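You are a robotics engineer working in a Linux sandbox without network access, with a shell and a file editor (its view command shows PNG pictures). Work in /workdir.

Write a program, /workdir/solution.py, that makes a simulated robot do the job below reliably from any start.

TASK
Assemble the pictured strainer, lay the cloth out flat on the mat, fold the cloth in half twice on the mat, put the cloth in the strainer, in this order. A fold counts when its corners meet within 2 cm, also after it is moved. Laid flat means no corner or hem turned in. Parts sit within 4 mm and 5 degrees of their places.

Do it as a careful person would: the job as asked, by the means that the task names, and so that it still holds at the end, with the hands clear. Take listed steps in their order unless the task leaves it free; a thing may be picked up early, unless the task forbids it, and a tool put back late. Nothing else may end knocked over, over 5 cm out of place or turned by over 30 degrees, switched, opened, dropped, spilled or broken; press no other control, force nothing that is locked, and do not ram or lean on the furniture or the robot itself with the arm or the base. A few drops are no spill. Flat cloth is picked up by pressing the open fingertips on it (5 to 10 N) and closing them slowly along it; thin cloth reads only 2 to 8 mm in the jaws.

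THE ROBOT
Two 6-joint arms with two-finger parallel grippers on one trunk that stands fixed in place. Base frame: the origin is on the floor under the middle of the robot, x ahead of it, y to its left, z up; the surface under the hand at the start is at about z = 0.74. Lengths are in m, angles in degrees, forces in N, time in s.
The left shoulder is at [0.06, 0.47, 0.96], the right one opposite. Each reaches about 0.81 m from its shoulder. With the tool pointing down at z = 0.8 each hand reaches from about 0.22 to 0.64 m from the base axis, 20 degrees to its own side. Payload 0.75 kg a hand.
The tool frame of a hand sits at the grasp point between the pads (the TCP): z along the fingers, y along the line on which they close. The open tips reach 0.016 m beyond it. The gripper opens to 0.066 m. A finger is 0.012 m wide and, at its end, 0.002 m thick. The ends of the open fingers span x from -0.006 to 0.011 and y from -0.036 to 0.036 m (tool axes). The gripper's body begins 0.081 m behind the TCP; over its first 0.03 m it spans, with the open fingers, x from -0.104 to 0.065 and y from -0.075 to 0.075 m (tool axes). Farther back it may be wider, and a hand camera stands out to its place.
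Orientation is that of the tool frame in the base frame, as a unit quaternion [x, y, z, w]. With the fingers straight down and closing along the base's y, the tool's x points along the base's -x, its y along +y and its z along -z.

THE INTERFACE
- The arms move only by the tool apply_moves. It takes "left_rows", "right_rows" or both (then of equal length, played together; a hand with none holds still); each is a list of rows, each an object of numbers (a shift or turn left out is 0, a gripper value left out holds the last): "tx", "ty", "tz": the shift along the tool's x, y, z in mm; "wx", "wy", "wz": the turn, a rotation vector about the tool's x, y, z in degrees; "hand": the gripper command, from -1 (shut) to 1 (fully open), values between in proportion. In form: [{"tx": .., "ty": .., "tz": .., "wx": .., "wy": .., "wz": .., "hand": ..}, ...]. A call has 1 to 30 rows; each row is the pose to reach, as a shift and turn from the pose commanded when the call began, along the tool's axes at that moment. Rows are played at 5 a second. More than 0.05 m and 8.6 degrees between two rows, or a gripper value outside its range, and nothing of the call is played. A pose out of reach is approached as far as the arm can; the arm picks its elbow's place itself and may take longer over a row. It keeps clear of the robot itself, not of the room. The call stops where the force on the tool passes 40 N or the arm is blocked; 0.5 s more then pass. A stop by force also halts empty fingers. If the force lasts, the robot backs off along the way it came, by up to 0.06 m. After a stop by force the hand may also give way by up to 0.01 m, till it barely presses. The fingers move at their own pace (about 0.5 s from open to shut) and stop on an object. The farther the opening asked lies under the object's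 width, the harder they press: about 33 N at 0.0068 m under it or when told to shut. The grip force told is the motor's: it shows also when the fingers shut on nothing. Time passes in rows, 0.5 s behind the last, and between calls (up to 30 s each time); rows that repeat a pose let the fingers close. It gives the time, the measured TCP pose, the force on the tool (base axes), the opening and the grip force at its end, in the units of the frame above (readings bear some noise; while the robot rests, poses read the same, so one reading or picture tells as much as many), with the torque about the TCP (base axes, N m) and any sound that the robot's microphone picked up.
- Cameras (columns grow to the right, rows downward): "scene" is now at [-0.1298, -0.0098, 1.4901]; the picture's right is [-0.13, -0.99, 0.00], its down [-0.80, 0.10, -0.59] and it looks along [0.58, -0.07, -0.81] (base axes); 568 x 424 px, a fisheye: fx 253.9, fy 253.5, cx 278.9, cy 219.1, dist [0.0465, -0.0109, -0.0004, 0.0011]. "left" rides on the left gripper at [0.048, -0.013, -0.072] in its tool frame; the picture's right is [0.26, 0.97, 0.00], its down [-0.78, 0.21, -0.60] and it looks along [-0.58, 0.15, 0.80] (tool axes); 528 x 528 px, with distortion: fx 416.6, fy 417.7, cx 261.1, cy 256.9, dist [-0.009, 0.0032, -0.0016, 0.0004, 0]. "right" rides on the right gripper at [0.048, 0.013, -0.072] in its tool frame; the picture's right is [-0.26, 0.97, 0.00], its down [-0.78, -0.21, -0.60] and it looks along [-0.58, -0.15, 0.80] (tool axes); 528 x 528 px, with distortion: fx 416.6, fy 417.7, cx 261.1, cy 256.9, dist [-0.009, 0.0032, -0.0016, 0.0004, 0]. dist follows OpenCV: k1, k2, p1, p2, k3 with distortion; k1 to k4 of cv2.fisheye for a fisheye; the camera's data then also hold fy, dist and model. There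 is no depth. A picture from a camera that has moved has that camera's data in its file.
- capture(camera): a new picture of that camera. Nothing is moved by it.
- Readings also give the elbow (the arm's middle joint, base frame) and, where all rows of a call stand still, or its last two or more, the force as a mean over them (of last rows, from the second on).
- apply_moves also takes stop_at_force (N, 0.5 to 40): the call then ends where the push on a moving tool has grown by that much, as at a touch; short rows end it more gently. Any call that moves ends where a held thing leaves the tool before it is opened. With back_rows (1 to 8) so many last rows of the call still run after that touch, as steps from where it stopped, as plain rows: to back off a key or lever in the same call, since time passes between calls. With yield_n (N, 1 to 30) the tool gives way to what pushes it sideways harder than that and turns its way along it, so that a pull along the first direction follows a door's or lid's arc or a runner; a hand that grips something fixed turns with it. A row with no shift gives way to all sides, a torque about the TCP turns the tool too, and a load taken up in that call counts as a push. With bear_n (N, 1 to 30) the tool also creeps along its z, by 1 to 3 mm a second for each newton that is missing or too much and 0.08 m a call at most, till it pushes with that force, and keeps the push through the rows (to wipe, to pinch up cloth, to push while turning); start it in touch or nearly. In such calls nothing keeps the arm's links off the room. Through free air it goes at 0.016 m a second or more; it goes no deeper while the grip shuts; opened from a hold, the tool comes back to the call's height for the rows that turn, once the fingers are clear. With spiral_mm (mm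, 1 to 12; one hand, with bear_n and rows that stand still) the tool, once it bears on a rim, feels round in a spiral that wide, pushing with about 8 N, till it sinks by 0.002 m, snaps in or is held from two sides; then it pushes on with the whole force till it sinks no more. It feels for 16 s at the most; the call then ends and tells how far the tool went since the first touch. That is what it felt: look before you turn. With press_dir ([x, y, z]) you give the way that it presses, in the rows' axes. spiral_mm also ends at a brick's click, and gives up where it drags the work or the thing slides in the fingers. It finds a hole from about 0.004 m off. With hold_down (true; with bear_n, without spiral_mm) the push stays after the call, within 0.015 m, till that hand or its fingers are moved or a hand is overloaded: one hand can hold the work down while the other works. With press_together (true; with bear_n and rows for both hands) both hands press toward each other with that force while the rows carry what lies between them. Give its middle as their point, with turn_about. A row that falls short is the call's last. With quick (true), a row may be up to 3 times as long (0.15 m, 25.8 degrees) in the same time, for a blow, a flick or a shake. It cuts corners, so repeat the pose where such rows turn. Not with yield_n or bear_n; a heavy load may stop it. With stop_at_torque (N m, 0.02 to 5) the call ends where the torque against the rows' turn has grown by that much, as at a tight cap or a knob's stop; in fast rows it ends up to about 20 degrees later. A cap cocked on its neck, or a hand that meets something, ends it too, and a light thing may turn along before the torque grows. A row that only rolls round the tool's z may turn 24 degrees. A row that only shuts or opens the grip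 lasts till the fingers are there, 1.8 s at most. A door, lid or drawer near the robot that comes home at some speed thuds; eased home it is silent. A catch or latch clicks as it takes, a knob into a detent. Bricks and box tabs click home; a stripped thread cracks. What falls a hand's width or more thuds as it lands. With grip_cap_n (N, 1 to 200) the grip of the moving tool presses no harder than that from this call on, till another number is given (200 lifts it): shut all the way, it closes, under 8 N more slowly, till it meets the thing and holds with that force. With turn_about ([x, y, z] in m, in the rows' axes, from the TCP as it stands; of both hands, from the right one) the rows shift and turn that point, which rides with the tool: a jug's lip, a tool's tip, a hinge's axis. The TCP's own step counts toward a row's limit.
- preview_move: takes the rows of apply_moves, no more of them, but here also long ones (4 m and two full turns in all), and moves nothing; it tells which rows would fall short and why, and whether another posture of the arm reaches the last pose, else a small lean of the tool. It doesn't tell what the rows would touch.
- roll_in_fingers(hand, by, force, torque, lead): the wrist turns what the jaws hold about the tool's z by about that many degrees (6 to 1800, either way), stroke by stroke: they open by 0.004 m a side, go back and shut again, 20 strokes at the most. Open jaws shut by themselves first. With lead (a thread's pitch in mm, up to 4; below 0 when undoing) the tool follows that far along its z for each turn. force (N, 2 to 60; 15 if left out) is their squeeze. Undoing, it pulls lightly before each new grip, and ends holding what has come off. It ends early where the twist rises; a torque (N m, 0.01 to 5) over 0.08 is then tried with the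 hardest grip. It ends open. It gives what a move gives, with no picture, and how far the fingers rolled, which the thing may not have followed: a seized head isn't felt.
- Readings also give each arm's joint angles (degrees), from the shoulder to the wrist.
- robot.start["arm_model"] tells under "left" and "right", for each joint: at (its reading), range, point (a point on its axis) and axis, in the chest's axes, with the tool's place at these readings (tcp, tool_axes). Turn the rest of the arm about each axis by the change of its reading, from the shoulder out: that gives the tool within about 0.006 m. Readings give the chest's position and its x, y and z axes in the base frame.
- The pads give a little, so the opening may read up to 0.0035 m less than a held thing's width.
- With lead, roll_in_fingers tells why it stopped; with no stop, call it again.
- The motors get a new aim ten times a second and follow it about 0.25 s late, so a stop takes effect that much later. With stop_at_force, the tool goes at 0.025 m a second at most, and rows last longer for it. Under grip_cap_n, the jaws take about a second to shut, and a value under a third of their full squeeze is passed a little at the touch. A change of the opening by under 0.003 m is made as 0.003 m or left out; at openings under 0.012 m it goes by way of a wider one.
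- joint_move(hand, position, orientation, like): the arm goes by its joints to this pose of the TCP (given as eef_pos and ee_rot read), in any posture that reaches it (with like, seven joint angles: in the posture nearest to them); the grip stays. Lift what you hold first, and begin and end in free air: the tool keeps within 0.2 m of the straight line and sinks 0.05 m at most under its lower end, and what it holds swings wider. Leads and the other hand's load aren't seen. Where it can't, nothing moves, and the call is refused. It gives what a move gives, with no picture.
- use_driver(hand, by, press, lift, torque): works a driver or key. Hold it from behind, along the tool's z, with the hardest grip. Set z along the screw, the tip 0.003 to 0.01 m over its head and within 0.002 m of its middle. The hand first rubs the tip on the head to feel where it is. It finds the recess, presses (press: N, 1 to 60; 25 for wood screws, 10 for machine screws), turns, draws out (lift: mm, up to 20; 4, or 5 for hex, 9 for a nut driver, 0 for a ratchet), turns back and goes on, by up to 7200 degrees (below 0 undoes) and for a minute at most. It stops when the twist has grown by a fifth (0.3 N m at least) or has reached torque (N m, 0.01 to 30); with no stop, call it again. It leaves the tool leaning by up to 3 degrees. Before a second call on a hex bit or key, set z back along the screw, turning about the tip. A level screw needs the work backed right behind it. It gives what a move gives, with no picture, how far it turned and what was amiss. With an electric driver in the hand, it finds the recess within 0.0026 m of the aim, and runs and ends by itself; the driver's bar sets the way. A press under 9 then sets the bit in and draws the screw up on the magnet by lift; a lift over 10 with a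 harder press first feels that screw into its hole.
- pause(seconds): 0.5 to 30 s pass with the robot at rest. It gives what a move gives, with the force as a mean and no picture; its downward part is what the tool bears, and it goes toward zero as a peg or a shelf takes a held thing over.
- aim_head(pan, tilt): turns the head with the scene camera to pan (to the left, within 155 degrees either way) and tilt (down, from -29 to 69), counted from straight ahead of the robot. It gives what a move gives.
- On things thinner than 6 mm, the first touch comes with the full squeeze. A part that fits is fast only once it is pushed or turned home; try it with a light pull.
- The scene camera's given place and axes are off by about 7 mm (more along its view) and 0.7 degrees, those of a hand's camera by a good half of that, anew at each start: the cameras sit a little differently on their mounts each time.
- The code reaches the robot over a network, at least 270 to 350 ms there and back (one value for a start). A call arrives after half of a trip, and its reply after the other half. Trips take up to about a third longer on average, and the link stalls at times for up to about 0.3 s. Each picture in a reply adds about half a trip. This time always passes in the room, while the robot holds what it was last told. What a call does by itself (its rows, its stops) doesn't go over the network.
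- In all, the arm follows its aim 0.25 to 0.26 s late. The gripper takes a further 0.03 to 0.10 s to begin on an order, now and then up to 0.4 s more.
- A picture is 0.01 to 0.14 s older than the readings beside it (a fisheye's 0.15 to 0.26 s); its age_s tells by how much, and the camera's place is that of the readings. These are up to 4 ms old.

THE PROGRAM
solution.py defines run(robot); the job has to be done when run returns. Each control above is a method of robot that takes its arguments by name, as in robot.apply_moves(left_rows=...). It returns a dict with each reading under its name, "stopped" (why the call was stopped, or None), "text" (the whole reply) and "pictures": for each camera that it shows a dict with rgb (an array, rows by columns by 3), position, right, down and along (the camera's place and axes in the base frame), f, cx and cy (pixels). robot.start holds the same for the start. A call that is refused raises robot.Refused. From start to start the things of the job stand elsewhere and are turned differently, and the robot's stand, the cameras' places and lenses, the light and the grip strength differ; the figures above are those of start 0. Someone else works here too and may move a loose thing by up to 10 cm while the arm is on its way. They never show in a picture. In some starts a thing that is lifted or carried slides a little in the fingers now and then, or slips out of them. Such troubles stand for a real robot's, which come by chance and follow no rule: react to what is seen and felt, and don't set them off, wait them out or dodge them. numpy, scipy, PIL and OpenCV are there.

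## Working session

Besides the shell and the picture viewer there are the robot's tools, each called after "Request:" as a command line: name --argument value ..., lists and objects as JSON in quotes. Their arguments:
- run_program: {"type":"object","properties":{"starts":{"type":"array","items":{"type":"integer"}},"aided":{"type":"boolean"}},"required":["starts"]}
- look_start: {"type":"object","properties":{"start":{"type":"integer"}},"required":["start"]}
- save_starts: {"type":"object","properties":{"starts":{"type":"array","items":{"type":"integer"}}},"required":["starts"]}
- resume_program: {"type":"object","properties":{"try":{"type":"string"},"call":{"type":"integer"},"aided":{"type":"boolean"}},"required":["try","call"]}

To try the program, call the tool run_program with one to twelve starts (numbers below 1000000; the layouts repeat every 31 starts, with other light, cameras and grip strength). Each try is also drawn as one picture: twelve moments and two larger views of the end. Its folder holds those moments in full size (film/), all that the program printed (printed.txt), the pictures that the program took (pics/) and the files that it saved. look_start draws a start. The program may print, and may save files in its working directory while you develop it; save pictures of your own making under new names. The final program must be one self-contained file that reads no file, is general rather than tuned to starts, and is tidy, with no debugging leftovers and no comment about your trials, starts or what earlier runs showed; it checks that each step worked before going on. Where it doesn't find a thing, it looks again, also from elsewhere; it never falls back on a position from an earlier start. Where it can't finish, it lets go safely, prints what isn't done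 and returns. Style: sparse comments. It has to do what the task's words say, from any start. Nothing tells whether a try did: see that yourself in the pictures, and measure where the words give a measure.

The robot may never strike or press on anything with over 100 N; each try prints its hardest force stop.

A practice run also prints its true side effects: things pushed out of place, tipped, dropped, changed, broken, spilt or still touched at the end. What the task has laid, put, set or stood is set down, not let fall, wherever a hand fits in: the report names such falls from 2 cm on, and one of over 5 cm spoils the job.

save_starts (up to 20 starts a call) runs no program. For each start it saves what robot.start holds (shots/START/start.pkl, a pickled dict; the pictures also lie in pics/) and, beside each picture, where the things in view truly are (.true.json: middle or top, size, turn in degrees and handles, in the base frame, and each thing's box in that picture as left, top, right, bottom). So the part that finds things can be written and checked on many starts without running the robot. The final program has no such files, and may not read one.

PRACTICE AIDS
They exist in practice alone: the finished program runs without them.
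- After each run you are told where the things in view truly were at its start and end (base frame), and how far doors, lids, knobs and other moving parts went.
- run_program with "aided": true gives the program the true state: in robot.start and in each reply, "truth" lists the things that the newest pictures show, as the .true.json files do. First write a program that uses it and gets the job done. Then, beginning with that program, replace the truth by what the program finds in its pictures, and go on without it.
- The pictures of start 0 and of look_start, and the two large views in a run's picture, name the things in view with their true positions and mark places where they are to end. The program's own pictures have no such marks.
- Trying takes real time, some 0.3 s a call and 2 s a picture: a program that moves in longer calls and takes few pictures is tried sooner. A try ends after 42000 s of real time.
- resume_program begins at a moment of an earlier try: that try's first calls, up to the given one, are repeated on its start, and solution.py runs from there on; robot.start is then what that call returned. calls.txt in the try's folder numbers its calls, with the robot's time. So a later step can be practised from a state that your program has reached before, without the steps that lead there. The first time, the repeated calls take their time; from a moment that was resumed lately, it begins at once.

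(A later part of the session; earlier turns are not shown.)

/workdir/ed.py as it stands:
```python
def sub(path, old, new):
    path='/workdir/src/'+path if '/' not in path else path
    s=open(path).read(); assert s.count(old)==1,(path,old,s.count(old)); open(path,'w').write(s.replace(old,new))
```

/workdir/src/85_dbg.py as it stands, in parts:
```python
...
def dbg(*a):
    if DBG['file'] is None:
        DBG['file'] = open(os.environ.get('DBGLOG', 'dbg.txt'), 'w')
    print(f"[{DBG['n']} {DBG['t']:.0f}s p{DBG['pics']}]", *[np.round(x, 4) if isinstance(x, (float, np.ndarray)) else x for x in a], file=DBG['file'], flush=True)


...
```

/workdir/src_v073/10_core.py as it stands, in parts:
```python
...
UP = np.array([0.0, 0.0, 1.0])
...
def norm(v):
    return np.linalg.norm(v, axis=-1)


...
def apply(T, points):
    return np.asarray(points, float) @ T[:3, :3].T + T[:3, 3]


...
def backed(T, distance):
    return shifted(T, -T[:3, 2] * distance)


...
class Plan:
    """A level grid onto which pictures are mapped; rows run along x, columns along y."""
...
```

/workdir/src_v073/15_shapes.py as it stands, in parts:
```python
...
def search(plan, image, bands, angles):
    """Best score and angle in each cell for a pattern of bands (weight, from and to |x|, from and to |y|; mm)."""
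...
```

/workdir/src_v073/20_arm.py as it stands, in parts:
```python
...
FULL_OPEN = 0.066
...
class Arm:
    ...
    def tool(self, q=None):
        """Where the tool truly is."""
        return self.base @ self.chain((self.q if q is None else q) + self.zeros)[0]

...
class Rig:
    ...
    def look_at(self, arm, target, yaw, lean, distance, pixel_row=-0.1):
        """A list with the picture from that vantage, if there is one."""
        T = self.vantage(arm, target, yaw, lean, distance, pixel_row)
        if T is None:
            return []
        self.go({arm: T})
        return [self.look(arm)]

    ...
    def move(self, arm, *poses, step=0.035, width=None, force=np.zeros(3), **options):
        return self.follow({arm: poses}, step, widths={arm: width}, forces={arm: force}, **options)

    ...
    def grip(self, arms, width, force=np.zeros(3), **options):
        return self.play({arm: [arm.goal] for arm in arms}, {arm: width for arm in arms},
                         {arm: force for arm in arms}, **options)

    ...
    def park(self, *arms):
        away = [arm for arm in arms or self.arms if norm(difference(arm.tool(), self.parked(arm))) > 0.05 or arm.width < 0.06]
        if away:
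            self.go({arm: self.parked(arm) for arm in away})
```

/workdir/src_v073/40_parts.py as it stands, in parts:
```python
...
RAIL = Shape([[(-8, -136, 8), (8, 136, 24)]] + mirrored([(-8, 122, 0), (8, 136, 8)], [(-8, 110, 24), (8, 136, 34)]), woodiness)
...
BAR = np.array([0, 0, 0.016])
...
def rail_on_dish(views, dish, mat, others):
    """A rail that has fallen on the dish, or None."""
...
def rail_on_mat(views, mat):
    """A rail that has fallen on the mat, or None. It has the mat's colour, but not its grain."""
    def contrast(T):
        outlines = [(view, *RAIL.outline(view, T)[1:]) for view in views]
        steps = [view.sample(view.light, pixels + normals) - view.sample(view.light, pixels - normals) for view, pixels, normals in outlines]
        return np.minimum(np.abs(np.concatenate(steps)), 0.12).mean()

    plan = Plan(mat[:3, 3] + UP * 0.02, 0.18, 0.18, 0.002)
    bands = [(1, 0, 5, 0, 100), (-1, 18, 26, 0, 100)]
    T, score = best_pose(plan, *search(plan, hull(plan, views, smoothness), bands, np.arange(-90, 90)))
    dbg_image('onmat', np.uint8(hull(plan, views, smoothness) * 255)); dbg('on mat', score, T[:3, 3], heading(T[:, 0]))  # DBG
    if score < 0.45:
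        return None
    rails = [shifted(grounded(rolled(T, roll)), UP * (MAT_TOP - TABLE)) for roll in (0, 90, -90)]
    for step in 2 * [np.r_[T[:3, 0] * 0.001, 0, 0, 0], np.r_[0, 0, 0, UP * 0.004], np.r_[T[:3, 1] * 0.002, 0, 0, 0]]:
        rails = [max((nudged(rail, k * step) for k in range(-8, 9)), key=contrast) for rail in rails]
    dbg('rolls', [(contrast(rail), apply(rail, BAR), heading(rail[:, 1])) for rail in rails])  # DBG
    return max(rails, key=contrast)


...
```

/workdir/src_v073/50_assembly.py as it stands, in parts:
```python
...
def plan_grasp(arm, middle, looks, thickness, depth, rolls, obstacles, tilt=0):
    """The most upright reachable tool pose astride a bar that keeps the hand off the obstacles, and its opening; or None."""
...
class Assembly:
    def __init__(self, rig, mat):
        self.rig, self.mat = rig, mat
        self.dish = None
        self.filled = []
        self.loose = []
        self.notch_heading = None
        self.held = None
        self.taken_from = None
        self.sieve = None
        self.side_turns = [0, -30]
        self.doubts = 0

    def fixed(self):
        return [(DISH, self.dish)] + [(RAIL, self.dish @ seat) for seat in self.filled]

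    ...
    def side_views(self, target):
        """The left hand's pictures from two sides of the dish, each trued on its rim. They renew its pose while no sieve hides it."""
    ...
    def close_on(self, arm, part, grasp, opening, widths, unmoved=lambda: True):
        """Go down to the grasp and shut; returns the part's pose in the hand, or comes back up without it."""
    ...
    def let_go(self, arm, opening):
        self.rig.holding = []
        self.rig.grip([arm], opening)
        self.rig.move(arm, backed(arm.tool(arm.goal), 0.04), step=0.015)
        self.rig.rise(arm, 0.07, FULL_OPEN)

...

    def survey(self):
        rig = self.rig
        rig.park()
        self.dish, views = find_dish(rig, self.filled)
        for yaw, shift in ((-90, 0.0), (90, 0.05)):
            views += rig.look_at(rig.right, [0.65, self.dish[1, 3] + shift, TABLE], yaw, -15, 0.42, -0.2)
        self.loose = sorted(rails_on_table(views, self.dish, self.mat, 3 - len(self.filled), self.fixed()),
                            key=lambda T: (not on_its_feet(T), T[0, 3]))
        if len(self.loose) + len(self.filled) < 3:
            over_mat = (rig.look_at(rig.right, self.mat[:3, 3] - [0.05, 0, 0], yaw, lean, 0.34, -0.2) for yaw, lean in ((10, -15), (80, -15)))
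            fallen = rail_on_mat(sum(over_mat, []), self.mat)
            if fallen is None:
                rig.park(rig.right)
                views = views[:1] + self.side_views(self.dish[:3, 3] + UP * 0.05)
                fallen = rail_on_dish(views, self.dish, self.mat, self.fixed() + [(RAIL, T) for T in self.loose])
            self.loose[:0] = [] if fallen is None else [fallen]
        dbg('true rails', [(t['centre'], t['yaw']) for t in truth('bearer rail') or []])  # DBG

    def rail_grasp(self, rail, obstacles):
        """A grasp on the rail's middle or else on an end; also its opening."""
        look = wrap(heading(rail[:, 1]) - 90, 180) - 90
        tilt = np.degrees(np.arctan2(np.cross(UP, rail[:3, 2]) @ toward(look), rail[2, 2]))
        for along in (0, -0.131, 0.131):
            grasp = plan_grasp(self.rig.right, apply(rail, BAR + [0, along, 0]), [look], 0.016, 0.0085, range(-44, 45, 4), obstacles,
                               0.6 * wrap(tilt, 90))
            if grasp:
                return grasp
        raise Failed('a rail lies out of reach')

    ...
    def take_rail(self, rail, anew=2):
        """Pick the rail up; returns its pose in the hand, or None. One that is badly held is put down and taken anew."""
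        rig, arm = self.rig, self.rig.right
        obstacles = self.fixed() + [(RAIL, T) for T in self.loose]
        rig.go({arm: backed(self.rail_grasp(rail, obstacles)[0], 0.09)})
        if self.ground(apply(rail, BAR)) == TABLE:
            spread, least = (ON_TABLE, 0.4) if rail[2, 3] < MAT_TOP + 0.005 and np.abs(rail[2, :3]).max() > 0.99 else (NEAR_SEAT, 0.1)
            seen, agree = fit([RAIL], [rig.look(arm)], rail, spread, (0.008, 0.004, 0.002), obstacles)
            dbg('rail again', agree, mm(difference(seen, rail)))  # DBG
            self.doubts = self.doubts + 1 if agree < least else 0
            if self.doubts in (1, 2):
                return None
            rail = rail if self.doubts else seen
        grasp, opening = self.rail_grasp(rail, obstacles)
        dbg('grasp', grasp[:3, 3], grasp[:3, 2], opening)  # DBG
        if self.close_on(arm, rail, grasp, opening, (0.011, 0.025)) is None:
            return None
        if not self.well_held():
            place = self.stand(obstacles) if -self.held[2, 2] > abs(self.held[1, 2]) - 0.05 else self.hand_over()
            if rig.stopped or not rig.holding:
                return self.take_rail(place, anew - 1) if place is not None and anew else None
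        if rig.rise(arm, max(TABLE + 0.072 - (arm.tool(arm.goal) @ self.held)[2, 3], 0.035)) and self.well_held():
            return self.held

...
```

```bash
cd /workdir && python3 - <<'E'
from ed import sub
sub('50_assembly.py', """        if len(self.loose) + len(self.filled) < 3:
            over_mat = (rig.look_at(rig.right, self.mat[:3, 3] - [0.05, 0, 0], yaw, lean, 0.34, -0.2) for yaw, lean in ((10, -15), (80, -15)))
            fallen = rail_on_mat(sum(over_mat, []), self.mat)
            if fallen is None:
                rig.park(rig.right)
                views = views[:1] + self.side_views(self.dish[:3, 3] + UP * 0.05)
                fallen = rail_on_dish(views, self.dish, self.mat, self.fixed() + [(RAIL, T) for T in self.loose])
            self.loose[:0] = [] if fallen is None else [fallen]
""", """        for search in list(self.searches):
            if len(self.loose) + len(self.filled) < 3:
                self.searches.reverse()
                fallen = search(views[0])
                self.loose[:0] = [] if fallen is None else [fallen]
""")
sub('50_assembly.py', """    def survey(self):
""", """    def search_dish(self, from_above):
        self.rig.park(self.rig.right)
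        views = [from_above] + self.side_views(self.dish[:3, 3] + UP * 0.05)
        return rail_on_dish(views, self.dish, self.mat, self.fixed() + [(RAIL, T) for T in self.loose])

    def search_mat(self, _):
        rig = self.rig
        rig.park(rig.left)
        views = (rig.look_at(rig.right, self.mat[:3, 3] - [0.05, 0, 0], yaw, -15, 0.34, -0.2) for yaw in (10, 80))
        return rail_on_mat(sum(views, []), self.mat)

    def survey(self):
""")
sub('50_assembly.py', """        self.doubts = 0

    def fixed""", """        self.doubts = 0
        self.searches = [self.search_mat, self.search_dish]

    def fixed""")
sub('40_parts.py', "plan = Plan(mat[:3, 3] + UP * 0.02, 0.18, 0.18, 0.002)", "plan = Plan(mat[:3, 3] + [0, -0.025, 0.02], 0.18, 0.155, 0.002)")
sub('50_assembly.py', """        for along in (0, -0.131, 0.131):
            grasp = plan_grasp(self.rig.right, apply(rail, BAR + [0, along, 0]), [look], 0.016, 0.0085, range(-44, 45, 4), obstacles,""",
"""        for along in (0, -0.097, 0.097, -0.131, 0.131):
            thickness = 0.035 if abs(along) > 0.11 and abs(rail[2, 2]) < 0.5 else 0.016
            grasp = plan_grasp(self.rig.right, apply(rail, BAR + [0, along, 0]), [look], thickness, 0.0085, range(-44, 45, 4), obstacles,""")
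sub('50_assembly.py', "if self.close_on(arm, rail, grasp, opening, (0.011, 0.025)) is None:", "if self.close_on(arm, rail, grasp, opening, (0.011, max(0.025, opening - 0.01))) is None:")
sub('50_assembly.py', """        self.rig.grip([arm], opening)
        self.rig.move(arm, backed(arm.tool(arm.goal), 0.04), step=0.015)""", """        self.rig.grip([arm], np.clip(arm.width + 0.01, opening, FULL_OPEN))
        self.rig.move(arm, backed(arm.tool(arm.goal), 0.04), step=0.015)""")
E
for s in 255 256 258 261; do echo "== $s"; grep -E "FLAT|AGAIN|FINISHED|spread (left|right)|folded\?|Z close|Z seen|steps" runs/074_start$s/dbg.txt | cut -c1-170; done
```

```text
== 255
[310 552s p64] FLAT open 1.0 top 0.76 [[579, -128, 4], [568, 148, 16], [297, 143, 6], [304, -133, 5]] sides [277 271 276 275]
[329 592s p67] Z seen held [-2, -4, 17] free [1, -2, 5] h-f [0, 276, 5] h [202, 148] z [2, 7, 18, 1] most 279 [65.7, 66.1]
[329 592s p67] folded? 1 0.5409 [273. 141. 292. 135.] 0.006
[348 632s p69] Z seen held [3, -3, 15] free [2, 1, 5] h-f [-274, 18, 5] h [32, 160] z [1, 6, 16, 1] most 277 [65.7, 65.7]
[348 632s p69] folded? 1 0.5291 [136. 280. 137. 283.] 0.0051
[351 637s p70] steps 0.0033302992 []
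[351 637s p70] steps 0.0034672888 []
[351 637s p70] spread left 3 0.0 0.021 8
[351 637s p70] Z close held [3, -3, 15] free [2, 1, 5] h-f [-274, 18, 5] h [32, 160] z [1, 6, 16, 1] most 277 [65.7, 65.7]
[355 643s p71] steps 0.0029820409 [(1, 12)]
[355 643s p71] steps 0.0029601916 [(8, 20)]
[355 643s p71] spread left 0 0.0079 0.021 0
[355 643s p71] Z close held [3, -3, 15] free [2, 1, 5] h-f [-274, 18, 5] h [32, 160] z [1, 6, 16, 1] most 277 [65.7, 65.7]
[398 722s p77] Z seen held [1, 4, -12] free [1, -2, 2] h-f [-8, 8, 6] h [304, 130] z [1, 3, 2, 14] most 16 [66.1, 66.1]
[398 722s p77] folded? 1 0.2748 [138. 140. 147. 138.] 0.0063
[422 770s p79] Z seen held [1, 3, -11] free [1, -2, 1] h-f [-8, 10, 5] h [305, 129] z [1, 2, 1, 12] most 16 [65.7, 65.7]
[422 770s p79] folded? 2 0.28 [139. 144. 148. 140.] 0.0096
[424 774s p80] folded? 2 0.28 [139. 144. 148. 140.] 0.0096
[443 804s p82] Z seen held [-1, 1, -11] free [1, 0, 1] h-f [-7, -9, 5] h [25, 153] z [1, 2, 1, 12] most 16 [65.7, 65.7]
[443 804s p82] folded? 2 0.2753 [140. 139. 138. 148.] 0.0096
[481 891s p85] Z seen held [-3, -1, -10] free [-2, 1, 1] h-f [8, -5, 6] h [50, -378] z [59, 60, 61, 71] most 16 [66.1, 66.1]
[481 891s p85] folded? 2 0.2728 [141. 141. 140. 140.] 0.0053
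[493 916s p87] Z seen held [-3, -3, -7] free [-2, 1, 1] h-f [8, -5, 6] h [51, -379] z [59, 60, 62, 69] most 14 [66.1, 66.1]
[493 916s p87] folded? 2 0.2729 [141. 141. 139. 140.] 0.0064
[496 920s p88] steps 0.0027170978 [(0, 14)]
[496 920s p88] steps 0.003916234 [(10, 18), (15, 19)]
[496 920s p88] spread right 1 0.0187 0.018 0
[496 920s p88] Z close held [-3, -3, -7] free [-2, 1, 1] h-f [8, -5, 6] h [51, -379] z [59, 60, 62, 69] most 14 [66.1, 66.1]
[496 920s p88] AGAIN 0
[709 1387s p110] FLAT open 0.98 top 0.761 [[578, -123, 6], [570, 150, 15], [300, 151, 2], [306, -125, 1]] sides [273 270 276 272]
[727 1430s p113] Z seen held [-16, -7, 18] free [2, 2, 2] h-f [-33, 273, 2] h [166, 164] z [9, 11, 21, 3] most 278 [66.1, 65.7]
[727 1430s p113] folded? 1 0.5224 [264. 143. 286. 135.] 0.0072
[747 1471s p115] Z seen held [3, -18, 17] free [-1, 2, 1] h-f [-272, 10, 3] h [30, 157] z [9, 10, 21, 4] most 274 [65.7, 66.1]
[747 1471s p115] folded? 1 0.5179 [136. 267. 138. 285.] 0.0098
[750 1477s p116] steps 0.0032552525 []
[750 1477s p116] steps 0.004120094 [(6, 14)]
[750 1477s p116] spread left 3 0.0036 0.021 8
[750 1477s p116] Z close held [3, -18, 17] free [-1, 2, 1] h-f [-272, 10, 3] h [30, 157] z [9, 10, 21, 4] most 274 [65.7, 66.1]
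[754 1483s p117] steps 0.0031211232 []
[754 1483s p117] steps 0.0042033065 [(28, 11)]
[754 1483s p117] spread left 0 0.0247 0.021 0
[754 1483s p117] Z close held [3, -18, 17] free [-1, 2, 1] h-f [-272, 10, 3] h [30, 157] z [9, 10, 21, 4] most 274 [65.7, 66.1]
[754 1483s p117] AGAIN 0
== 256
[388 721s p72] FLAT open 0.99 top 0.755 [[307, 145, 5], [309, -127, 1], [581, -124, 1], [577, 152, 11]] sides [272 272 276 270]
[407 767s p75] Z seen held [3, -4, 15] free [-18, -9, -11] h-f [19, 272, 2] h [202, 137] z [12, 1, 16, 1] most 280 [65.5, 65.9]
[407 767s p75] folded? 1 0.5354 [277. 140. 283. 140.] 0.0097
[427 809s p77] Z seen held [5, 2, 14] free [9, -15, -10] h-f [-273, 19, 1] h [35, 159] z [12, 2, 15, 1] most 281 [65.9, 65.9]
[427 809s p77] folded? 1 0.5281 [137. 283. 134. 284.] 0.0078
[430 815s p78] steps 0.0025857738 [(8, 11)]
[430 815s p78] steps 0.0032576725 []
[430 815s p78] spread left 3 0.0122 0.021 11
[430 815s p78] Z close held [5, 2, 14] free [9, -15, -10] h-f [-273, 19, 1] h [35, 159] z [12, 2, 15, 1] most 281 [65.9, 65.9]
[434 820s p79] steps 0.0032684421 [(5, 11)]
[434 820s p79] steps 0.003406008 [(3, 18)]
[434 820s p79] spread left 0 0.0047 0.021 0
[434 820s p79] Z close held [5, 2, 14] free [9, -15, -10] h-f [-273, 19, 1] h [35, 159] z [12, 2, 15, 1] most 281 [65.9, 65.9]
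[476 904s p85] Z seen held [3, 7, -10] free [4, -20, -7] h-f [1, 16, 8] h [311, 134] z [8, 1, 7, 17] most 30 [65.5, 65.9]
[476 904s p85] folded? 1 0.2684 [138. 130. 149. 141.] 0.0087
[502 956s p87] Z seen held [4, 5, -10] free [4, -22, -4] h-f [0, 17, 5] h [310, 131] z [5, 1, 3, 13] most 31 [65.9, 65.9]
[502 956s p87] folded? 2 0.2717 [140. 138. 148. 137.] 0.0123
[504 961s p88] folded? 2 0.2717 [140. 138. 148. 137.] 0.0123
[526 996s p92] Z seen held [-4, 4, -10] free [20, 10, -2] h-f [-17, -6, 4] h [22, 150] z [3, 1, 1, 11] most 30 [65.9, 65.9]
[526 996s p92] folded? 2 0.2626 [140. 140. 123. 152.] 0.0125
[561 1075s p95] Z seen held [-1, -7, -10] free [-7, 19, -3] h-f [9, -13, 6] h [54, -383] z [62, 59, 61, 71] most 28 [65.9, 65.9]
[561 1075s p95] folded? 2 0.2637 [139. 148. 141. 133.] 0.0145
[572 1099s p97] Z seen held [-2, -6, -8] free [-7, 20, -2] h-f [9, -15, 4] h [54, -385] z [61, 59, 60, 68] most 30 [65.9, 65.9]
[572 1099s p97] folded? 2 0.2655 [139. 148. 141. 133.] 0.014
[575 1104s p98] steps 0.0038855993 [(3, 19)]
[575 1104s p98] steps 0.0036980994 [(14, 19), (18, 14)]
[575 1104s p98] spread right 1 0.0316 0.018 0
[575 1104s p98] Z close held [-2, -6, -8] free [-7, 20, -2] h-f [9, -15, 4] h [54, -385] z [61, 59, 60, 68] most 30 [65.9, 65.9]
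[575 1104s p98] AGAIN 0
== 258
[529 1034s p85] FLAT open 0.99 top 0.757 [[561, 149, 6], [581, -121, 5], [310, -146, 1], [297, 128, 3]] sides [271 272 274 265]
[547 1076s p88] Z seen held [5, 8, 4] free [13, 11, 8] h-f [10, 270, -7] h [201, 144] z [14, 22, 13, 9] most 279 [65.6, 65.6]
[547 1076s p88] folded? 1 0.5398 [275. 139. 282. 136.] 0.0077
[565 1114s p90] Z seen held [-8, 4, 4] free [-9, 14, 8] h-f [-270, 13, -6] h [35, 156] z [14, 22, 14, 10] most 278 [65.9, 65.6]
[565 1114s p90] folded? 1 0.5374 [129. 281. 140. 284.] 0.007
[568 1119s p91] steps 0.0021409374 []
[568 1119s p91] steps 0.0028698035 [(7, 10), (8, 10), (8, 10), (9, 10)]
[568 1119s p91] spread left 3 0.0 0.021 7
[568 1119s p91] Z close held [-8, 4, 4] free [-9, 14, 8] h-f [-270, 13, -6] h [35, 156] z [14, 22, 14, 10] most 278 [65.9, 65.6]
[572 1125s p92] steps 0.0032843677 []
[572 1125s p92] steps 0.002825087 [(6, 16)]
[572 1125s p92] spread left 0 0.002 0.021 0
[572 1125s p92] Z close held [-8, 4, 4] free [-9, 14, 8] h-f [-270, 13, -6] h [35, 156] z [14, 22, 14, 10] most 278 [65.9, 65.6]
[613 1211s p98] Z seen held [12, 7, -6] free [-4, 9, 5] h-f [-9, 8, 15] h [300, 131] z [1, 6, 16, 22] most 28 [65.6, 65.9]
[613 1211s p98] folded? 1 0.2652 [142. 141. 141. 132.] 0.0069
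[636 1260s p100] Z seen held [7, 2, -8] free [-1, 7, 0] h-f [-4, 11, 9] h [308, 135] z [1, 1, 6, 14] most 20 [65.9, 65.9]
[636 1260s p100] folded? 2 0.2719 [143. 145. 140. 134.] 0.0059
[638 1264s p101] folded? 2 0.2719 [143. 145. 140. 134.] 0.0059
[660 1300s p105] Z seen held [-3, 8, -10] free [-5, -4, 0] h-f [-10, -9, 10] h [29, 151] z [1, 1, 6, 16] most 23 [65.9, 65.9]
[660 1300s p105] folded? 2 0.2761 [137. 139. 137. 154.] 0.008
[700 1384s p108] Z seen held [-10, -5, -3] free [2, -3, 1] h-f [12, -3, 9] h [61, -385] z [63, 64, 71, 74] most 21 [65.9, 65.6]
[700 1384s p108] folded? 2 0.2791 [142. 146. 140. 140.] 0.0067
[713 1410s p110] Z seen held [-12, -5, -1] free [1, -2, 1] h-f [13, -3, 8] h [62, -385] z [61, 62, 69, 70] most 21 [65.9, 65.9]
[713 1410s p110] folded? 2 0.2796 [143. 146. 139. 141.] 0.0067
[716 1414s p111] steps 0.0035171993 [(6, 17)]
[716 1414s p111] steps 0.004677443 [(2, 19), (7, 19), (18, 19), (21, 19)]
[716 1414s p111] spread right 1 0.0241 0.018 0
[716 1414s p111] Z close held [-12, -5, -1] free [1, -2, 1] h-f [13, -3, 8] h [62, -385] z [61, 62, 69, 70] most 21 [65.9, 65.9]
[716 1414s p111] AGAIN 0
[878 1764s p128] FLAT open 0.97 top 0.759 [[553, 148, 14], [558, -122, 1], [284, -125, 1], [285, 151, 2]] sides [270 274 276 268]
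[898 1805s p131] Z seen held [-9, 1, 12] free [16, 10, 6] h-f [7, 270, -4] h [197, 145] z [16, 22, 21, 9] most 275 [65.9, 65.6]
[898 1805s p131] folded? 1 0.5487 [274. 145. 282. 137.] 0.008
[917 1844s p133] Z seen held [-2, -9, 13] free [-8, 17, 4] h-f [-268, 19, -5] h [39, 159] z [17, 21, 20, 7] most 273 [65.9, 65.9]
[917 1844s p133] folded? 1 0.5453 [134. 281. 138. 283.] 0.0098
[920 1849s p134] steps 0.002393152 []
[920 1849s p134] steps 0.0032612474 [(12, 16)]
[920 1849s p134] spread left 3 0.0127 0.021 11
[920 1849s p134] Z close held [-2, -9, 13] free [-8, 17, 4] h-f [-268, 19, -5] h [39, 159] z [17, 21, 20, 7] most 273 [65.9, 65.9]
[924 1855s p135] steps 0.0031229793 []
[924 1855s p135] steps 0.0041907667 [(11, 19)]
[924 1855s p135] spread left 0 0.0142 0.021 0
[924 1855s p135] Z close held [-2, -9, 13] free [-8, 17, 4] h-f [-268, 19, -5] h [39, 159] z [17, 21, 20, 7] most 273 [65.9, 65.9]
[967 1927s p141] Z seen held [-6, -22, -10] free [-5, 7, 0] h-f [1, -6, 3] h [315, 123] z [5, 5, 3, 13] most 24 [65.9, 65.9]
[967 1927s p141] folded? 1 0.2738 [140. 152. 137. 137.] 0.0157
[994 1980s p143] Z seen held [-6, -28, -1] free [-4, 7, 1] h-f [0, -8, 1] h [320, 120] z [1, 2, 2, 3] most 28 [65.9, 65.9]
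[994 1980s p143] folded? 2 0.2751 [141. 151. 139. 136.] 0.0116
[996 1984s p144] folded? 2 0.2751 [141. 151. 139. 136.] 0.0116
[1018 2020s p148] Z seen held [28, 3, -1] free [-5, -6, 1] h-f [7, 3, 1] h [36, 149] z [1, 2, 2, 3] most 28 [65.9, 65.9]
[1018 2020s p148] folded? 2 0.2625 [133. 139. 137. 141.] 0.0059
[1056 2101s p151] Z seen held [2, 14, -15] free [4, -1, 1] h-f [-1, 11, 6] h [49, -373] z [62, 63, 61, 76] most 20 [65.9, 65.9]
[1056 2101s p151] folded? 2 0.2695 [138. 142. 139. 139.] 0.0057
[1067 2125s p153] Z seen held [1, 22, -6] free [4, -1, 1] h-f [-2, 12, 1] h [50, -372] z [61, 62, 60, 66] most 24 [65.9, 65.9]
[1067 2125s p153] folded? 2 0.2703 [138. 142. 139. 139.] 0.0055
[1070 2129s p154] steps 0.0033107002 [(2, 11)]
[1070 2129s p154] steps 0.003158434 [(5, 19)]
[1070 2129s p154] spread right 1 0.0015 0.018 0
[1070 2129s p154] Z close held [1, 22, -6] free [4, -1, 1] h-f [-2, 12, 1] h [50, -372] z [61, 62, 60, 66] most 24 [65.9, 65.9]
[1070 2129s p154] FINISHED
== 261
[617 1206s p117] FLAT open 0.99 top 0.756 [[576, 124, 1], [572, -150, 11], [301, -159, 1], [302, 118, 1]] sides [273 271 277 274]
[636 1248s p120] Z seen held [-16, 9, 1] free [-2, 13, 12] h-f [-7, 275, -7] h [192, 123] z [3, 15, 2, 1] most 286 [66.1, 66.1]
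[636 1248s p120] folded? 1 0.5431 [276. 140. 289. 140.] 0.0058
[653 1283s p122] Z seen held [-14, -11, 1] free [-14, 3, 12] h-f [-259, 81, -6] h [57, 169] z [2, 14, 2, 1] most 283 [66.1, 66.1]
[653 1283s p122] folded? 1 0.5307 [139. 278. 133. 286.] 0.01
[656 1289s p123] steps 0.0028155197 [(5, 16)]
[656 1289s p123] steps 0.003464588 [(11, 19)]
[656 1289s p123] spread left 3 0.0126 0.021 7
[656 1289s p123] Z close held [-14, -11, 1] free [-14, 3, 12] h-f [-259, 81, -6] h [57, 169] z [2, 14, 2, 1] most 283 [66.1, 66.1]
[660 1296s p124] steps 0.003437105 []
[660 1296s p124] steps 0.002986641 [(15, 18)]
[660 1296s p124] spread left 0 0.0215 0.021 0
[660 1296s p124] Z close held [-14, -11, 1] free [-14, 3, 12] h-f [-259, 81, -6] h [57, 169] z [2, 14, 2, 1] most 283 [66.1, 66.1]
[660 1296s p124] AGAIN 0
[770 1536s p135] FLAT open 0.98 top 0.756 [[304, -162, 5], [310, 114, 7], [578, 115, 11], [574, -160, 11]] sides [276 268 275 270]
[788 1577s p138] Z seen held [-20, 11, 14] free [-1, 14, 10] h-f [-25, 275, 2] h [178, 126] z [3, 13, 17, 3] most 290 [65.7, 66.1]
[788 1577s p138] folded? 1 0.5387 [268. 143. 299. 136.] 0.0065
[788 1577s p138] AGAIN 0
[974 1978s p152] FLAT open 0.97 top 0.756 [[581, -155, 10], [313, -158, 7], [307, 113, 6], [578, 117, 10]] sides [268 271 271 272]
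[992 2023s p155] Z seen held [-1, -18, 12] free [-22, -23, 5] h-f [-23, 270, 8] h [168, 121] z [2, 7, 18, 6] most 291 [65.4, 65.7]
[992 2023s p155] folded? 1 0.522 [270. 148. 298. 124.] 0.025
[992 2023s p155] AGAIN 0
```

```bash
cd /workdir && cat > an100.py <<'E'
import sys,re,glob
for r in sys.argv[1:]:
  for f in sorted(glob.glob(f'runs/{r}_start*/dbg.txt')):
    out=[];cur=None
    for l in open(f):
        t=re.match(r'\[\d+ (\d+)s',l)
        if not t: continue
        t=int(t.group(1))
        if 'ASSEMBLED' in l: out.append(f'A{t}'); t0=t
        if ' FLAT ' in l:
            z=[int(x) for x in re.findall(r', (\d+)\]',l)]
            cur=dict(t=t,spread=t-t0,z=max(z),f1=None,est=None,most=None,last=None)
        if cur is None: continue
        m=re.search(r'Z seen held \[(.*?)\] free \[(.*?)\].*most (\d+)',l)
        if m:
            import numpy as np
            h,fr=[np.array(eval(m.group(i))) for i in (1,2)]
            if cur['f1'] is None: cur['f1']=(int(np.linalg.norm(h[:2])),int(np.linalg.norm(fr[:2])))
            cur['most']=int(m.group(3))
        m=re.search(r'spread right 1 (\S+)',l) or re.search(r'corner spread (\S+)',l)
        if m: cur['est']=round(float(m.group(1))*1000)
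        if 'AGAIN' in l or 'FINISHED' in l:
            out.append(f"[sp{cur['spread']} z{cur['z']} f1{cur['f1']} most {cur['most']} est {cur['est']} {'OK' if 'FINISHED' in l else 'x'}]"); t0=t; cur=None
    print(f.split('/')[1],' '.join(out))
E
python3 an100.py 069 070 071 072 073 074
```

```text
069_start192 A316 [sp264 z11 f1(9, 2) most 43 est None x]
069_start193 A316 [sp274 z13 f1(5, 2) most 14 est None OK]
069_start194 A327 [sp246 z3 f1(2, 2) most 12 est None x]
069_start196 A318 [sp255 z10 f1(1, 2) most 19 est None x]
069_start197 A323 [sp247 z12 f1(3, 1) most 10 est None OK]
069_start198 A465 [sp459 z11 f1(5, 3) most 275 est None x]
069_start199 A356 [sp260 z11 f1(18, 3) most 8 est None OK]
069_start200 A361 [sp260 z12 f1(7, 2) most 19 est None x]
070_start201 A315 [sp224 z11 f1(3, 5) most 8 est None OK]
070_start217 
070_start219 A326 [sp545 z12 f1(5, 2) most 45 est None OK]
070_start220 A321 [sp317 z11 f1(3, 3) most 8 est None OK]
070_start221 A320 [sp489 z12 f1(24, 10) most 22 est None OK]
070_start222 A438 [sp525 z11 f1(5, 5) most 16 est None OK]
070_start223 A418 [sp252 z9 f1(2, 3) most 16 est None OK]
070_start231 A354 [sp1063 z15 f1(22, 27) most 292 est None x]
071_start219 
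072_start224 A420 [sp234 z12 f1(5, 2) most 10 est None OK]
072_start225 A466 [sp224 z11 f1(4, 5) most 6 est None OK]
072_start226 A598 [sp268 z12 f1(4, 5) most 14 est None OK]
072_start227 A370 [sp357 z4 f1(7, 5) most 8 est None OK]
072_start228 A400 [sp274 z2 f1(7, 4) most 278 est None x] [sp447 z10 f1(2, 1) most 23 est None OK]
072_start229 A365 [sp262 z11 f1(8, 10) most 16 est None OK]
072_start230 A392 [sp942 z9 f1(4, 29) most 29 est None OK]
072_start232 A529 [sp320 z12 f1(4, 5) most 14 est None OK]
073_start248 A338 [sp318 z12 f1(29, 14) most 287 est None x] [sp321 z15 f1(12, 6) most 270 est None x]
073_start249 A310 [sp223 z13 f1(4, 10) most 8 est 14 OK]
073_start250 A365 [sp238 z9 f1(4, 4) most 15 est 11 OK]
073_start251 A386 [sp451 z8 f1(3, 6) most 273 est None x]
073_start252 A342
073_start253 A389 [sp744 z12 f1(2, 15) most 275 est None x]
073_start254 A445 [sp291 z16 f1(4, 5) most 17 est 17 OK]
073_start262 A348 [sp352 z7 f1(3, 3) most 23 est 29 x]
074_start255 A304 [sp248 z16 f1(4, 2) most 14 est 19 x] [sp467 z15 f1(17, 2) most 274 est None x]
074_start256 A368 [sp353 z11 f1(5, 20) most 30 est 32 x]
074_start257 A389 [sp276 z11 f1(3, 0) most 11 est 12 OK]
074_start258 A326 [sp708 z6 f1(9, 17) most 21 est 24 x] [sp350 z14 f1(9, 18) most 24 est 2 OK]
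074_start259 A297 [sp249 z12 f1(5, 2) most 14 est 12 OK]
074_start260 
074_start261 A784 [sp422 z11 f1(18, 13) most 283 est None x] [sp240 z11 f1(22, 14) most 290 est None x] [sp401 z10 f1(18, 31) most 291 est None x]
074_start263 A326 [sp255 z10 f1(5, 5) most 9 est 8 OK]
```

```bash
cd /workdir && cat src/75_spread.py
```

```text
# ---------------------------------------------------------------- laying the cloth flat

AWAY = toward(0)
# Where the fingertips meet, along the hem and inward from a corner, and their opening.
HEM_GRIPS = [(0.014, 0.011, 0.032), (0.014, 0.016, 0.04)]
ONE_LAYER = 0.0033


def corner_pinch(corner, along, grip, straight=False):
    """A pinch across that hem of the corner which runs most nearly along the given way; also the hem's direction."""
    inset, depth, opening = grip
    side = np.sign(np.cross(along, corner.inward)[2]) or 1
    hem = along if straight else spin(-45 * side) @ corner.inward
    inward = spin(90 * side) @ hem
    return Pinch(corner.place + hem * inset + inward * depth, heading(inward), opening, slack=45, creep=0.006), hem


def tip_pinch(corner, top_layer):
    """A pinch across the corner's tip; a narrow one takes only the top layer."""
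    depth, opening = (0.02, 0.026) if top_layer else (0.015, 0.042)
    return Pinch(corner.place + corner.inward * depth, heading(corner.inward) + 90, opening, slack=45)


def second_pinches(sight, held, doubled):
    """Costs and pinches on a corner next to the held one or, unless the cloth lies doubled, on a hem by the farthest."""
    farthest = norm(sight.outline - held).max()
    for corner in sight.corners:
        distance = norm(corner.place - held)
        if doubled:
            if 0.17 < distance < 0.29:
                yield corner.doubt, tip_pinch(corner, True)
        elif distance > max(farthest - 0.015, SIDE):
            for hem in sight.legs(corner):
                length = min(norm(hem - corner.place), 0.11)
                spot = corner.place + unit(hem - corner.place) * max(length - 0.02, 0.02)
                inward = sight.inward(spot, 0.015)
                yield (corner.doubt + abs(corner.angle - 90) / 30 + 3 - 30 * length,
                       Pinch(spot + inward * 0.011, heading(inward), 0.032, slack=30, creep=0.006))
        elif distance > 0.19:
            yield 2 * corner.doubt - 1, corner_pinch(corner, unit(held - corner.place), HEM_GRIPS[0])[0]


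def is_square(sight, area, side, stray, blunt=1):
    """Whether the footprint is a square of at least that area and side, from whose sides and corners the outline strays no farther."""
    if sight.area < area:
        return False
    _, sides, strays = sight.rectangle()
    dbg('square?', sight.area, np.round(sides * 1000), strays, [round(sight.gap(p) * 1000) for p in sight.quad()])  # DBG
    return sides.min() > side and strays < stray and max(map(sight.gap, sight.quad())) < blunt


class Spreading(Handling):
    def __init__(self, rig, mat, sieve):
        super().__init__(rig, mat, sieve)
        # The flat cloth's place: on the mat, and as far as it allows in both arms' reach.
        self.place = self.middle + [-0.012, np.clip(-0.4 * self.middle[1], -0.02, 0.01), 0]
        self.aloft = at([0.45, self.place[1] + 0.015], 1.01)
        # Pinched corners stay curled up. Once the cloth has been turned over, the near ones curl down, as the folds need them.
        self.turnings = 0

    def over_edge(self, end, length, low):
        """A landing that draws the hanging cloth up over the table's near edge, which unrolls its hem."""
        marks = (0.02, length + 0.04), (-0.08, length + 0.025), (-0.08, low), (0.01, low)
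        return [at([self.middle[0] - MAT_HALF + x, end[1]], TABLE + z) for x, z in marks] + [end]

    def lay(self, routes, way, style, keep=()):
        """Follow the routes, which go that way and down to the mat, and let go there."""
        if not self.carry(routes, step=0.018, lean=np.cross(-way, UP) * style.lean):
            return False
        self.release(style, way, keep)
        return True

    def line(self, middle, width):
        return {arm: middle + [0, arm.side * width / 2, 0] for arm in self.rig.arms}

    def through(self, points):
        return self.carry({arm: [p] for arm, p in points.items()})

    def stretch(self, width):
        """Part the hands over the mat till the cloth just holds them back; returns how far apart they are then, or None if it is lost."""
        rig, lags = self.rig, []
        for wanted in np.arange(min(width, 0.39) - 0.012, 0.4, 0.012):
            if not self.through(self.line(self.aloft, wanted)):
                return None
            width = tips(rig.left.tool())[1] - tips(rig.right.tool())[1]
            lags.append(wanted - width)
            if len(lags) > 2 and lags[-1] > min(np.min(lags[1:]), 0.003) + 0.0045:
                break
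        dbg('stretched', width, dbg_widths(self)); dbg_cloth('taut', self)  # DBG
        return width - 0.002

    def laying_path(self, width, gathered):
        length = min(SIDE - gathered, SIDE ** 2 / (width + 0.025))
        end = self.place + [length - SIDE / 2, max(0, self.middle[1] - 0.145 + width / 2 - self.place[1]), 0.008]
        return self.over_edge(end, length, length - 0.035)

    def lay_out(self, width, gathered, style, keep=()):
        """Lay the cloth that hangs between the hands down."""
        if width is None:
            return False
        first, *path = [self.line(p, width) for p in self.laying_path(width, gathered)]
        if not self.through(first):
            return False
        self.rig.rest(0.8)
        dbg_cloth('curtain', self); dbg(dbg_widths(self))  # DBG
        return self.lay({arm: [points[arm] for points in path] for arm in self.rig.arms}, AWAY, style, keep)

    # ------------------------------------------------------------ from a heap

    def take_corner(self, corners, top_layer):
        """Pinch the first corner in reach, with the left hand if it gets there. Returns the arm that holds it."""
        for arm, corner in itertools.product(self.rig.arms, corners):
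            pinches = {arm: tip_pinch(corner, top_layer)}
            cost, poses = self.choose(pinches)
            if cost < 8:
                dbg('CORNER', arm.name, corner.place, corner.doubt, 'off', dbg_off(self, corner.place), cost, top_layer)  # DBG
                return arm if self.pinch(pinches, poses, tries=2, most=ONE_LAYER if top_layer else FULL_OPEN) else None
        raise Failed('no corner of the cloth is in reach')

    def hang(self, arm, point, roll):
        """Lift the held cloth clear of the table and bring it to point, with the wrist at that angle."""
        T = arm.tool(arm.goal)
        here, inward = tips(T), unit(at(point - tips(T), 0))
        swing = arm.bearing(point) + roll - arm.bearing(here) - wrap(heading(-upright(T)[1][:, 0]) - arm.bearing(here))
        self.rig.park(self.rig.other(arm))
        route = [here + inward * 0.03 + UP * 0.11, at(here + inward * 0.11, 1.09), point]
        return self.carry({arm: route}, {arm: np.array([0, 0.6, 1]) * swing})

    def trail(self):
        """The left hand hangs the cloth over the mat and draws it down along it. Returns the sight of it."""
        rig, start = self.rig, np.array([0.42, min(self.middle[1], -0.01), 1.13])
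        if self.hang(rig.left, start, -30):
            rig.rest(1)
            if self.carry({rig.left: [start + [0, 0.02, -0.04], at(start + [0, 0.36, 0], MAT_TOP + 0.02)]}, step=0.02):
                return self.look(start + [-0.02, 0.1, 0], 0.17)

    def take_second(self, sight, doubled):
        """The right hand pinches the likeliest of the second pinches that it reaches."""
        rig = self.rig
        dbg_cloth('kite', self); dbg('area', sight.area)  # DBG
        for cost, pinch in sorted(second_pinches(sight, self.held_at()[rig.left], doubled), key=lambda option: option[0]):
            dbg('tip', cost, pinch.spot[:2], 'off', dbg_off(self, pinch.spot), norm(pinch.spot - self.held_at()[rig.left]))  # DBG
            poses = self.choose({rig.right: pinch})[1]
            if poses:
                return self.pinch({rig.right: pinch}, poses, tries=2 + doubled, most=ONE_LAYER if doubled else FULL_OPEN)
        return False

    def take_up(self):
        """Lift the cloth with both hands and stretch it in front of the robot; returns how far apart they are, or None."""
        points = self.held_at()
        apart = points[self.rig.left] - points[self.rig.right]
        width = min(norm(apart) - 0.01, 0.39)
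        routes = {arm: [points[arm] + UP * 0.05, p] for arm, p in self.line(self.aloft, width - 0.012).items()}
        return self.stretch(width) if self.carry(routes, dict.fromkeys(routes, [0, wrap(90 - heading(apart))])) else None

    def open_out(self, corners, top_layer):
        """Hang the cloth from a corner, take it with the other hand as well, and lay it out.

        While it comes down doubled, the left hand holds on and the right one changes to a corner next to the held one.
        """
        rig, arm = self.rig, self.take_corner(corners, top_layer)
        if arm is rig.right:
            return (self.hang(arm, np.array([0.36, self.middle[1] - 0.06, 1.1]), 0)
                    and self.carry({arm: [at([0.34, 0.13], MAT_TOP + 0.02)]}, step=0.02))
        sight = arm and self.trail()
        for doubled in (False, True, True):
            if not (sight and sight.found and self.take_second(sight, doubled) and self.lay_out(self.take_up(), 0.02, LOW, [rig.left])):
                return False
            sight = self.look(self.place - AWAY * 0.02, 0.17)
            if sight.area > 0.7:
                break
        self.release(LOW)
        return True

    # ------------------------------------------------------------ by two corners

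    def pair_job(self, sight, a, b, grip):
        """The cost of lifting the cloth by the corners a (left hand) and b and laying it on the mat, and a function that does so."""
        rig, along, straight = self.rig, unit(b.place - a.place), sight.off_hem(a, b) < 0.04
        (left, left_hem), (right, right_hem) = corner_pinch(a, along, grip, straight), corner_pinch(b, -along, grip, straight)
        pinches, middle, apart = {rig.left: left, rig.right: right}, (left.spot + right.spot) / 2, left.spot - right.spot
        swing, gathered = wrap(90 - heading(apart)), grip[1] + grip[2] / 2
        width = np.clip(norm(b.place - a.place), 0.262, 0.272) - 2 * grip[0] + 0.003
        inward = unit(sight.points.mean(0) - middle)
        near = (spin(swing) @ inward)[0] > 0
        path = self.laying_path(width, gathered)
        lifts = [middle + inward * 0.01 + UP * 0.04, at(middle + inward * 0.04, 0.87), at(middle * 0.6 + path[0] * 0.4, 0.96),
                 at(middle * 0.3 + path[0] * 0.7, 1.02)]
        shares = np.array([0, 0, 0.5] + [1] * (len(path) + 1))
        slack = max(min(norm(apart), width) - 0.017, 0.15)
        widths = [norm(apart) - 0.004] + [slack] * 3 + [width] * len(path)
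        routes = {arm: [p + spin(swing * s) @ unit(apart) * arm.side * w / 2 for p, s, w in zip(lifts + path, shares, widths)] for arm in rig.arms}
        turns = {arm: (swing + wrap(heading(-apart) - heading(hem))) * shares for arm, hem in zip(rig.arms, (left_hem, -right_hem))}
        cost, poses = self.choose(pinches, routes, turns)

        def job():
            self.turnings = self.turnings + 1 if near and sight.area > 0.6 else 0
            return (self.pinch(pinches, poses) and self.carry(part(routes, 0, 1)) and self.carry(part(routes, 1, 4), part(turns, 1, 4))
                    and self.lay_out(width if straight else self.stretch(slack + 0.01), gathered, PLAIN if near else LOW))

        dbg('hem', cost, [dbg_off(self, c.place) for c in (a, b)], [dbg_ids(self, c.place)[0] for c in (a, b)], straight, 'near' if near else 'far')  # DBG
        return cost + abs(swing) / 60 + 3 * (not near), job

    def lay_by_corners(self, sight, pairs, grip):
        best = np.inf, None
        for doubt, a, b in pairs:
            for left, right in ((a, b), (b, a)):
                if doubt + 1 < best[0] and left.place[1] > right.place[1] - 0.08:
                    cost, job = self.pair_job(sight, left, right, grip)
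                    best = min(best, (doubt + cost / 3, job), key=lambda option: option[0])
        if best[1] is None:
            raise Failed('no two corners of the cloth are in reach')
        return best[1]()

    # ------------------------------------------------------------ truing

    def square_up(self, sight, diagonal):
        """Press the corners of a diagonal down, and stretch it if it is the shorter one."""
        quad = sight.quad()
        lengths = norm(quad[:2] - quad[2:])
        near, far, beside = sight.rectangle()[0][diagonal], quad[diagonal + 2], quad[1 - diagonal]
        short = (lengths[1 - diagonal] - lengths[diagonal]) / 2
        pull, outward = short + 0.007 if short > 0.003 else 0, unit(near - far)
        dbg('diagonal', diagonal, short, pull)  # DBG
        hem = beside + unit(far - beside) * min(norm(far - beside) - 0.004, SIDE) + unit(quad[3 - diagonal] - far) * 0.011
        pulling = Pinch(near + outward * (pull - 0.016), heading(outward), 0, pull, slack=90, press=4)
        holding = Pinch(hem, heading(unit(far - beside) - outward), 0, slack=90, press=5)
        puller, holder = self.rig.arms[::1 - 2 * diagonal]
        with contextlib.suppress(Failed):
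            return self.smooth({puller: pulling, holder: holding}, 0.005)
        self.smooth_singly(holding, 0.005)
        return self.smooth({puller: pulling, holder: holding._replace(spot=hem - unit(far - beside) * 0.03)}, 0.005)

    def draw_on_mat(self, sight):
        """Draw the flat cloth to its place by the two corners that lead."""
        quad = sight.quad()
        middle = quad.mean(0)
        leading = sorted(sorted(quad, key=lambda p: (middle - p) @ (self.place - middle))[:2], key=lambda p: -p[1])
        spots = {arm: p + unit(middle - p) * 0.05 for arm, p in zip(self.rig.arms, leading)}
        swing = -wrap(heading(quad[3] + quad[2] - quad[1] - quad[0]), 90)
        return self.draw(spots, np.linspace(middle, self.place, 4), np.linspace(0, swing, 4))

    def on_mat(self, sight):
        dbg('on mat', square_distance(self.mat, sight.quad()).max() - MAT_HALF)  # DBG
        return square_distance(self.mat, sight.quad()).max() < MAT_HALF + 0.006

    def true_up(self, sight):
        """Bring a cloth that lies nearly flat onto the mat, press its corners down and make it square. Returns the new sight."""
        pressed = False
        for _ in range(5):
            quad = sight.quad()
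            lengths = norm(quad[:2] - quad[2:])
            if not self.on_mat(sight) and self.attempt(self.draw_on_mat, sight):
                pass
            elif pressed and np.ptp(lengths) < 0.006:
                break
            else:
                for diagonal in np.argsort(-lengths)[int(pressed):]:
                    self.attempt(self.square_up, sight, diagonal)
                pressed = True
            sight = self.find(sight.middle)
            dbg_cloth('SQUARED', self)  # DBG
            if not is_square(sight, 0.97, 0.245, 0.022):
                break
        return sight

    def spread(self, sight, loose=None):
        """Lay the cloth flat on the mat, and return the sight of it. A folded cloth is first taken by the corner nearest to loose."""
        pair_tries = fruitless = truings = 0
        self.turnings = 0
        for rounds in range(32):
            dbg_cloth('STATE', self); dbg('area', sight.area)  # DBG
            if (self.turnings or rounds > 15) and is_square(sight, 0.99, 0.25, 0.019):
                sight, ease, truings = self.true_up(sight), min(truings, 3) / 3, truings + 1
                if is_square(sight, 1.02 - 0.025 * ease, 0.262 - 0.006 * ease, 0.012 + 0.002 * ease, 0.0075 + 0.002 * ease) and self.on_mat(sight):
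                    return sight
            pairs = [pair for pair in sight.pairs() if pair[0] < (9 if sight.area > 0.7 else 7)][:3]
            if loose is None and pairs and sight.area > 0.33 and abs(sight.middle[1]) < 0.25 and pair_tries < np.interp(sight.area, [0.69, 0.7, 0.95, 1], [2, 8, 8, 16]):
                done = self.attempt(self.lay_by_corners, sight, pairs, HEM_GRIPS[pair_tries // 2 % 2])
                pair_tries += 1 if done else 2
            else:
                skip = fruitless % max(1, min(3, len(sight.corners)))
                corners = sight.corners[skip:] + sight.corners[:skip] if loose is None else sorted(sight.corners, key=lambda c: norm(c.place - loose))[:1]
                done = self.attempt(self.open_out, corners, loose is not None)
                pair_tries, fruitless, loose, self.turnings = 0, fruitless + 1, None, 0
            sight = self.find(self.place if done else sight.middle)
            fruitless *= sight.area < 0.62
        raise Failed('the cloth could not be laid flat')
```

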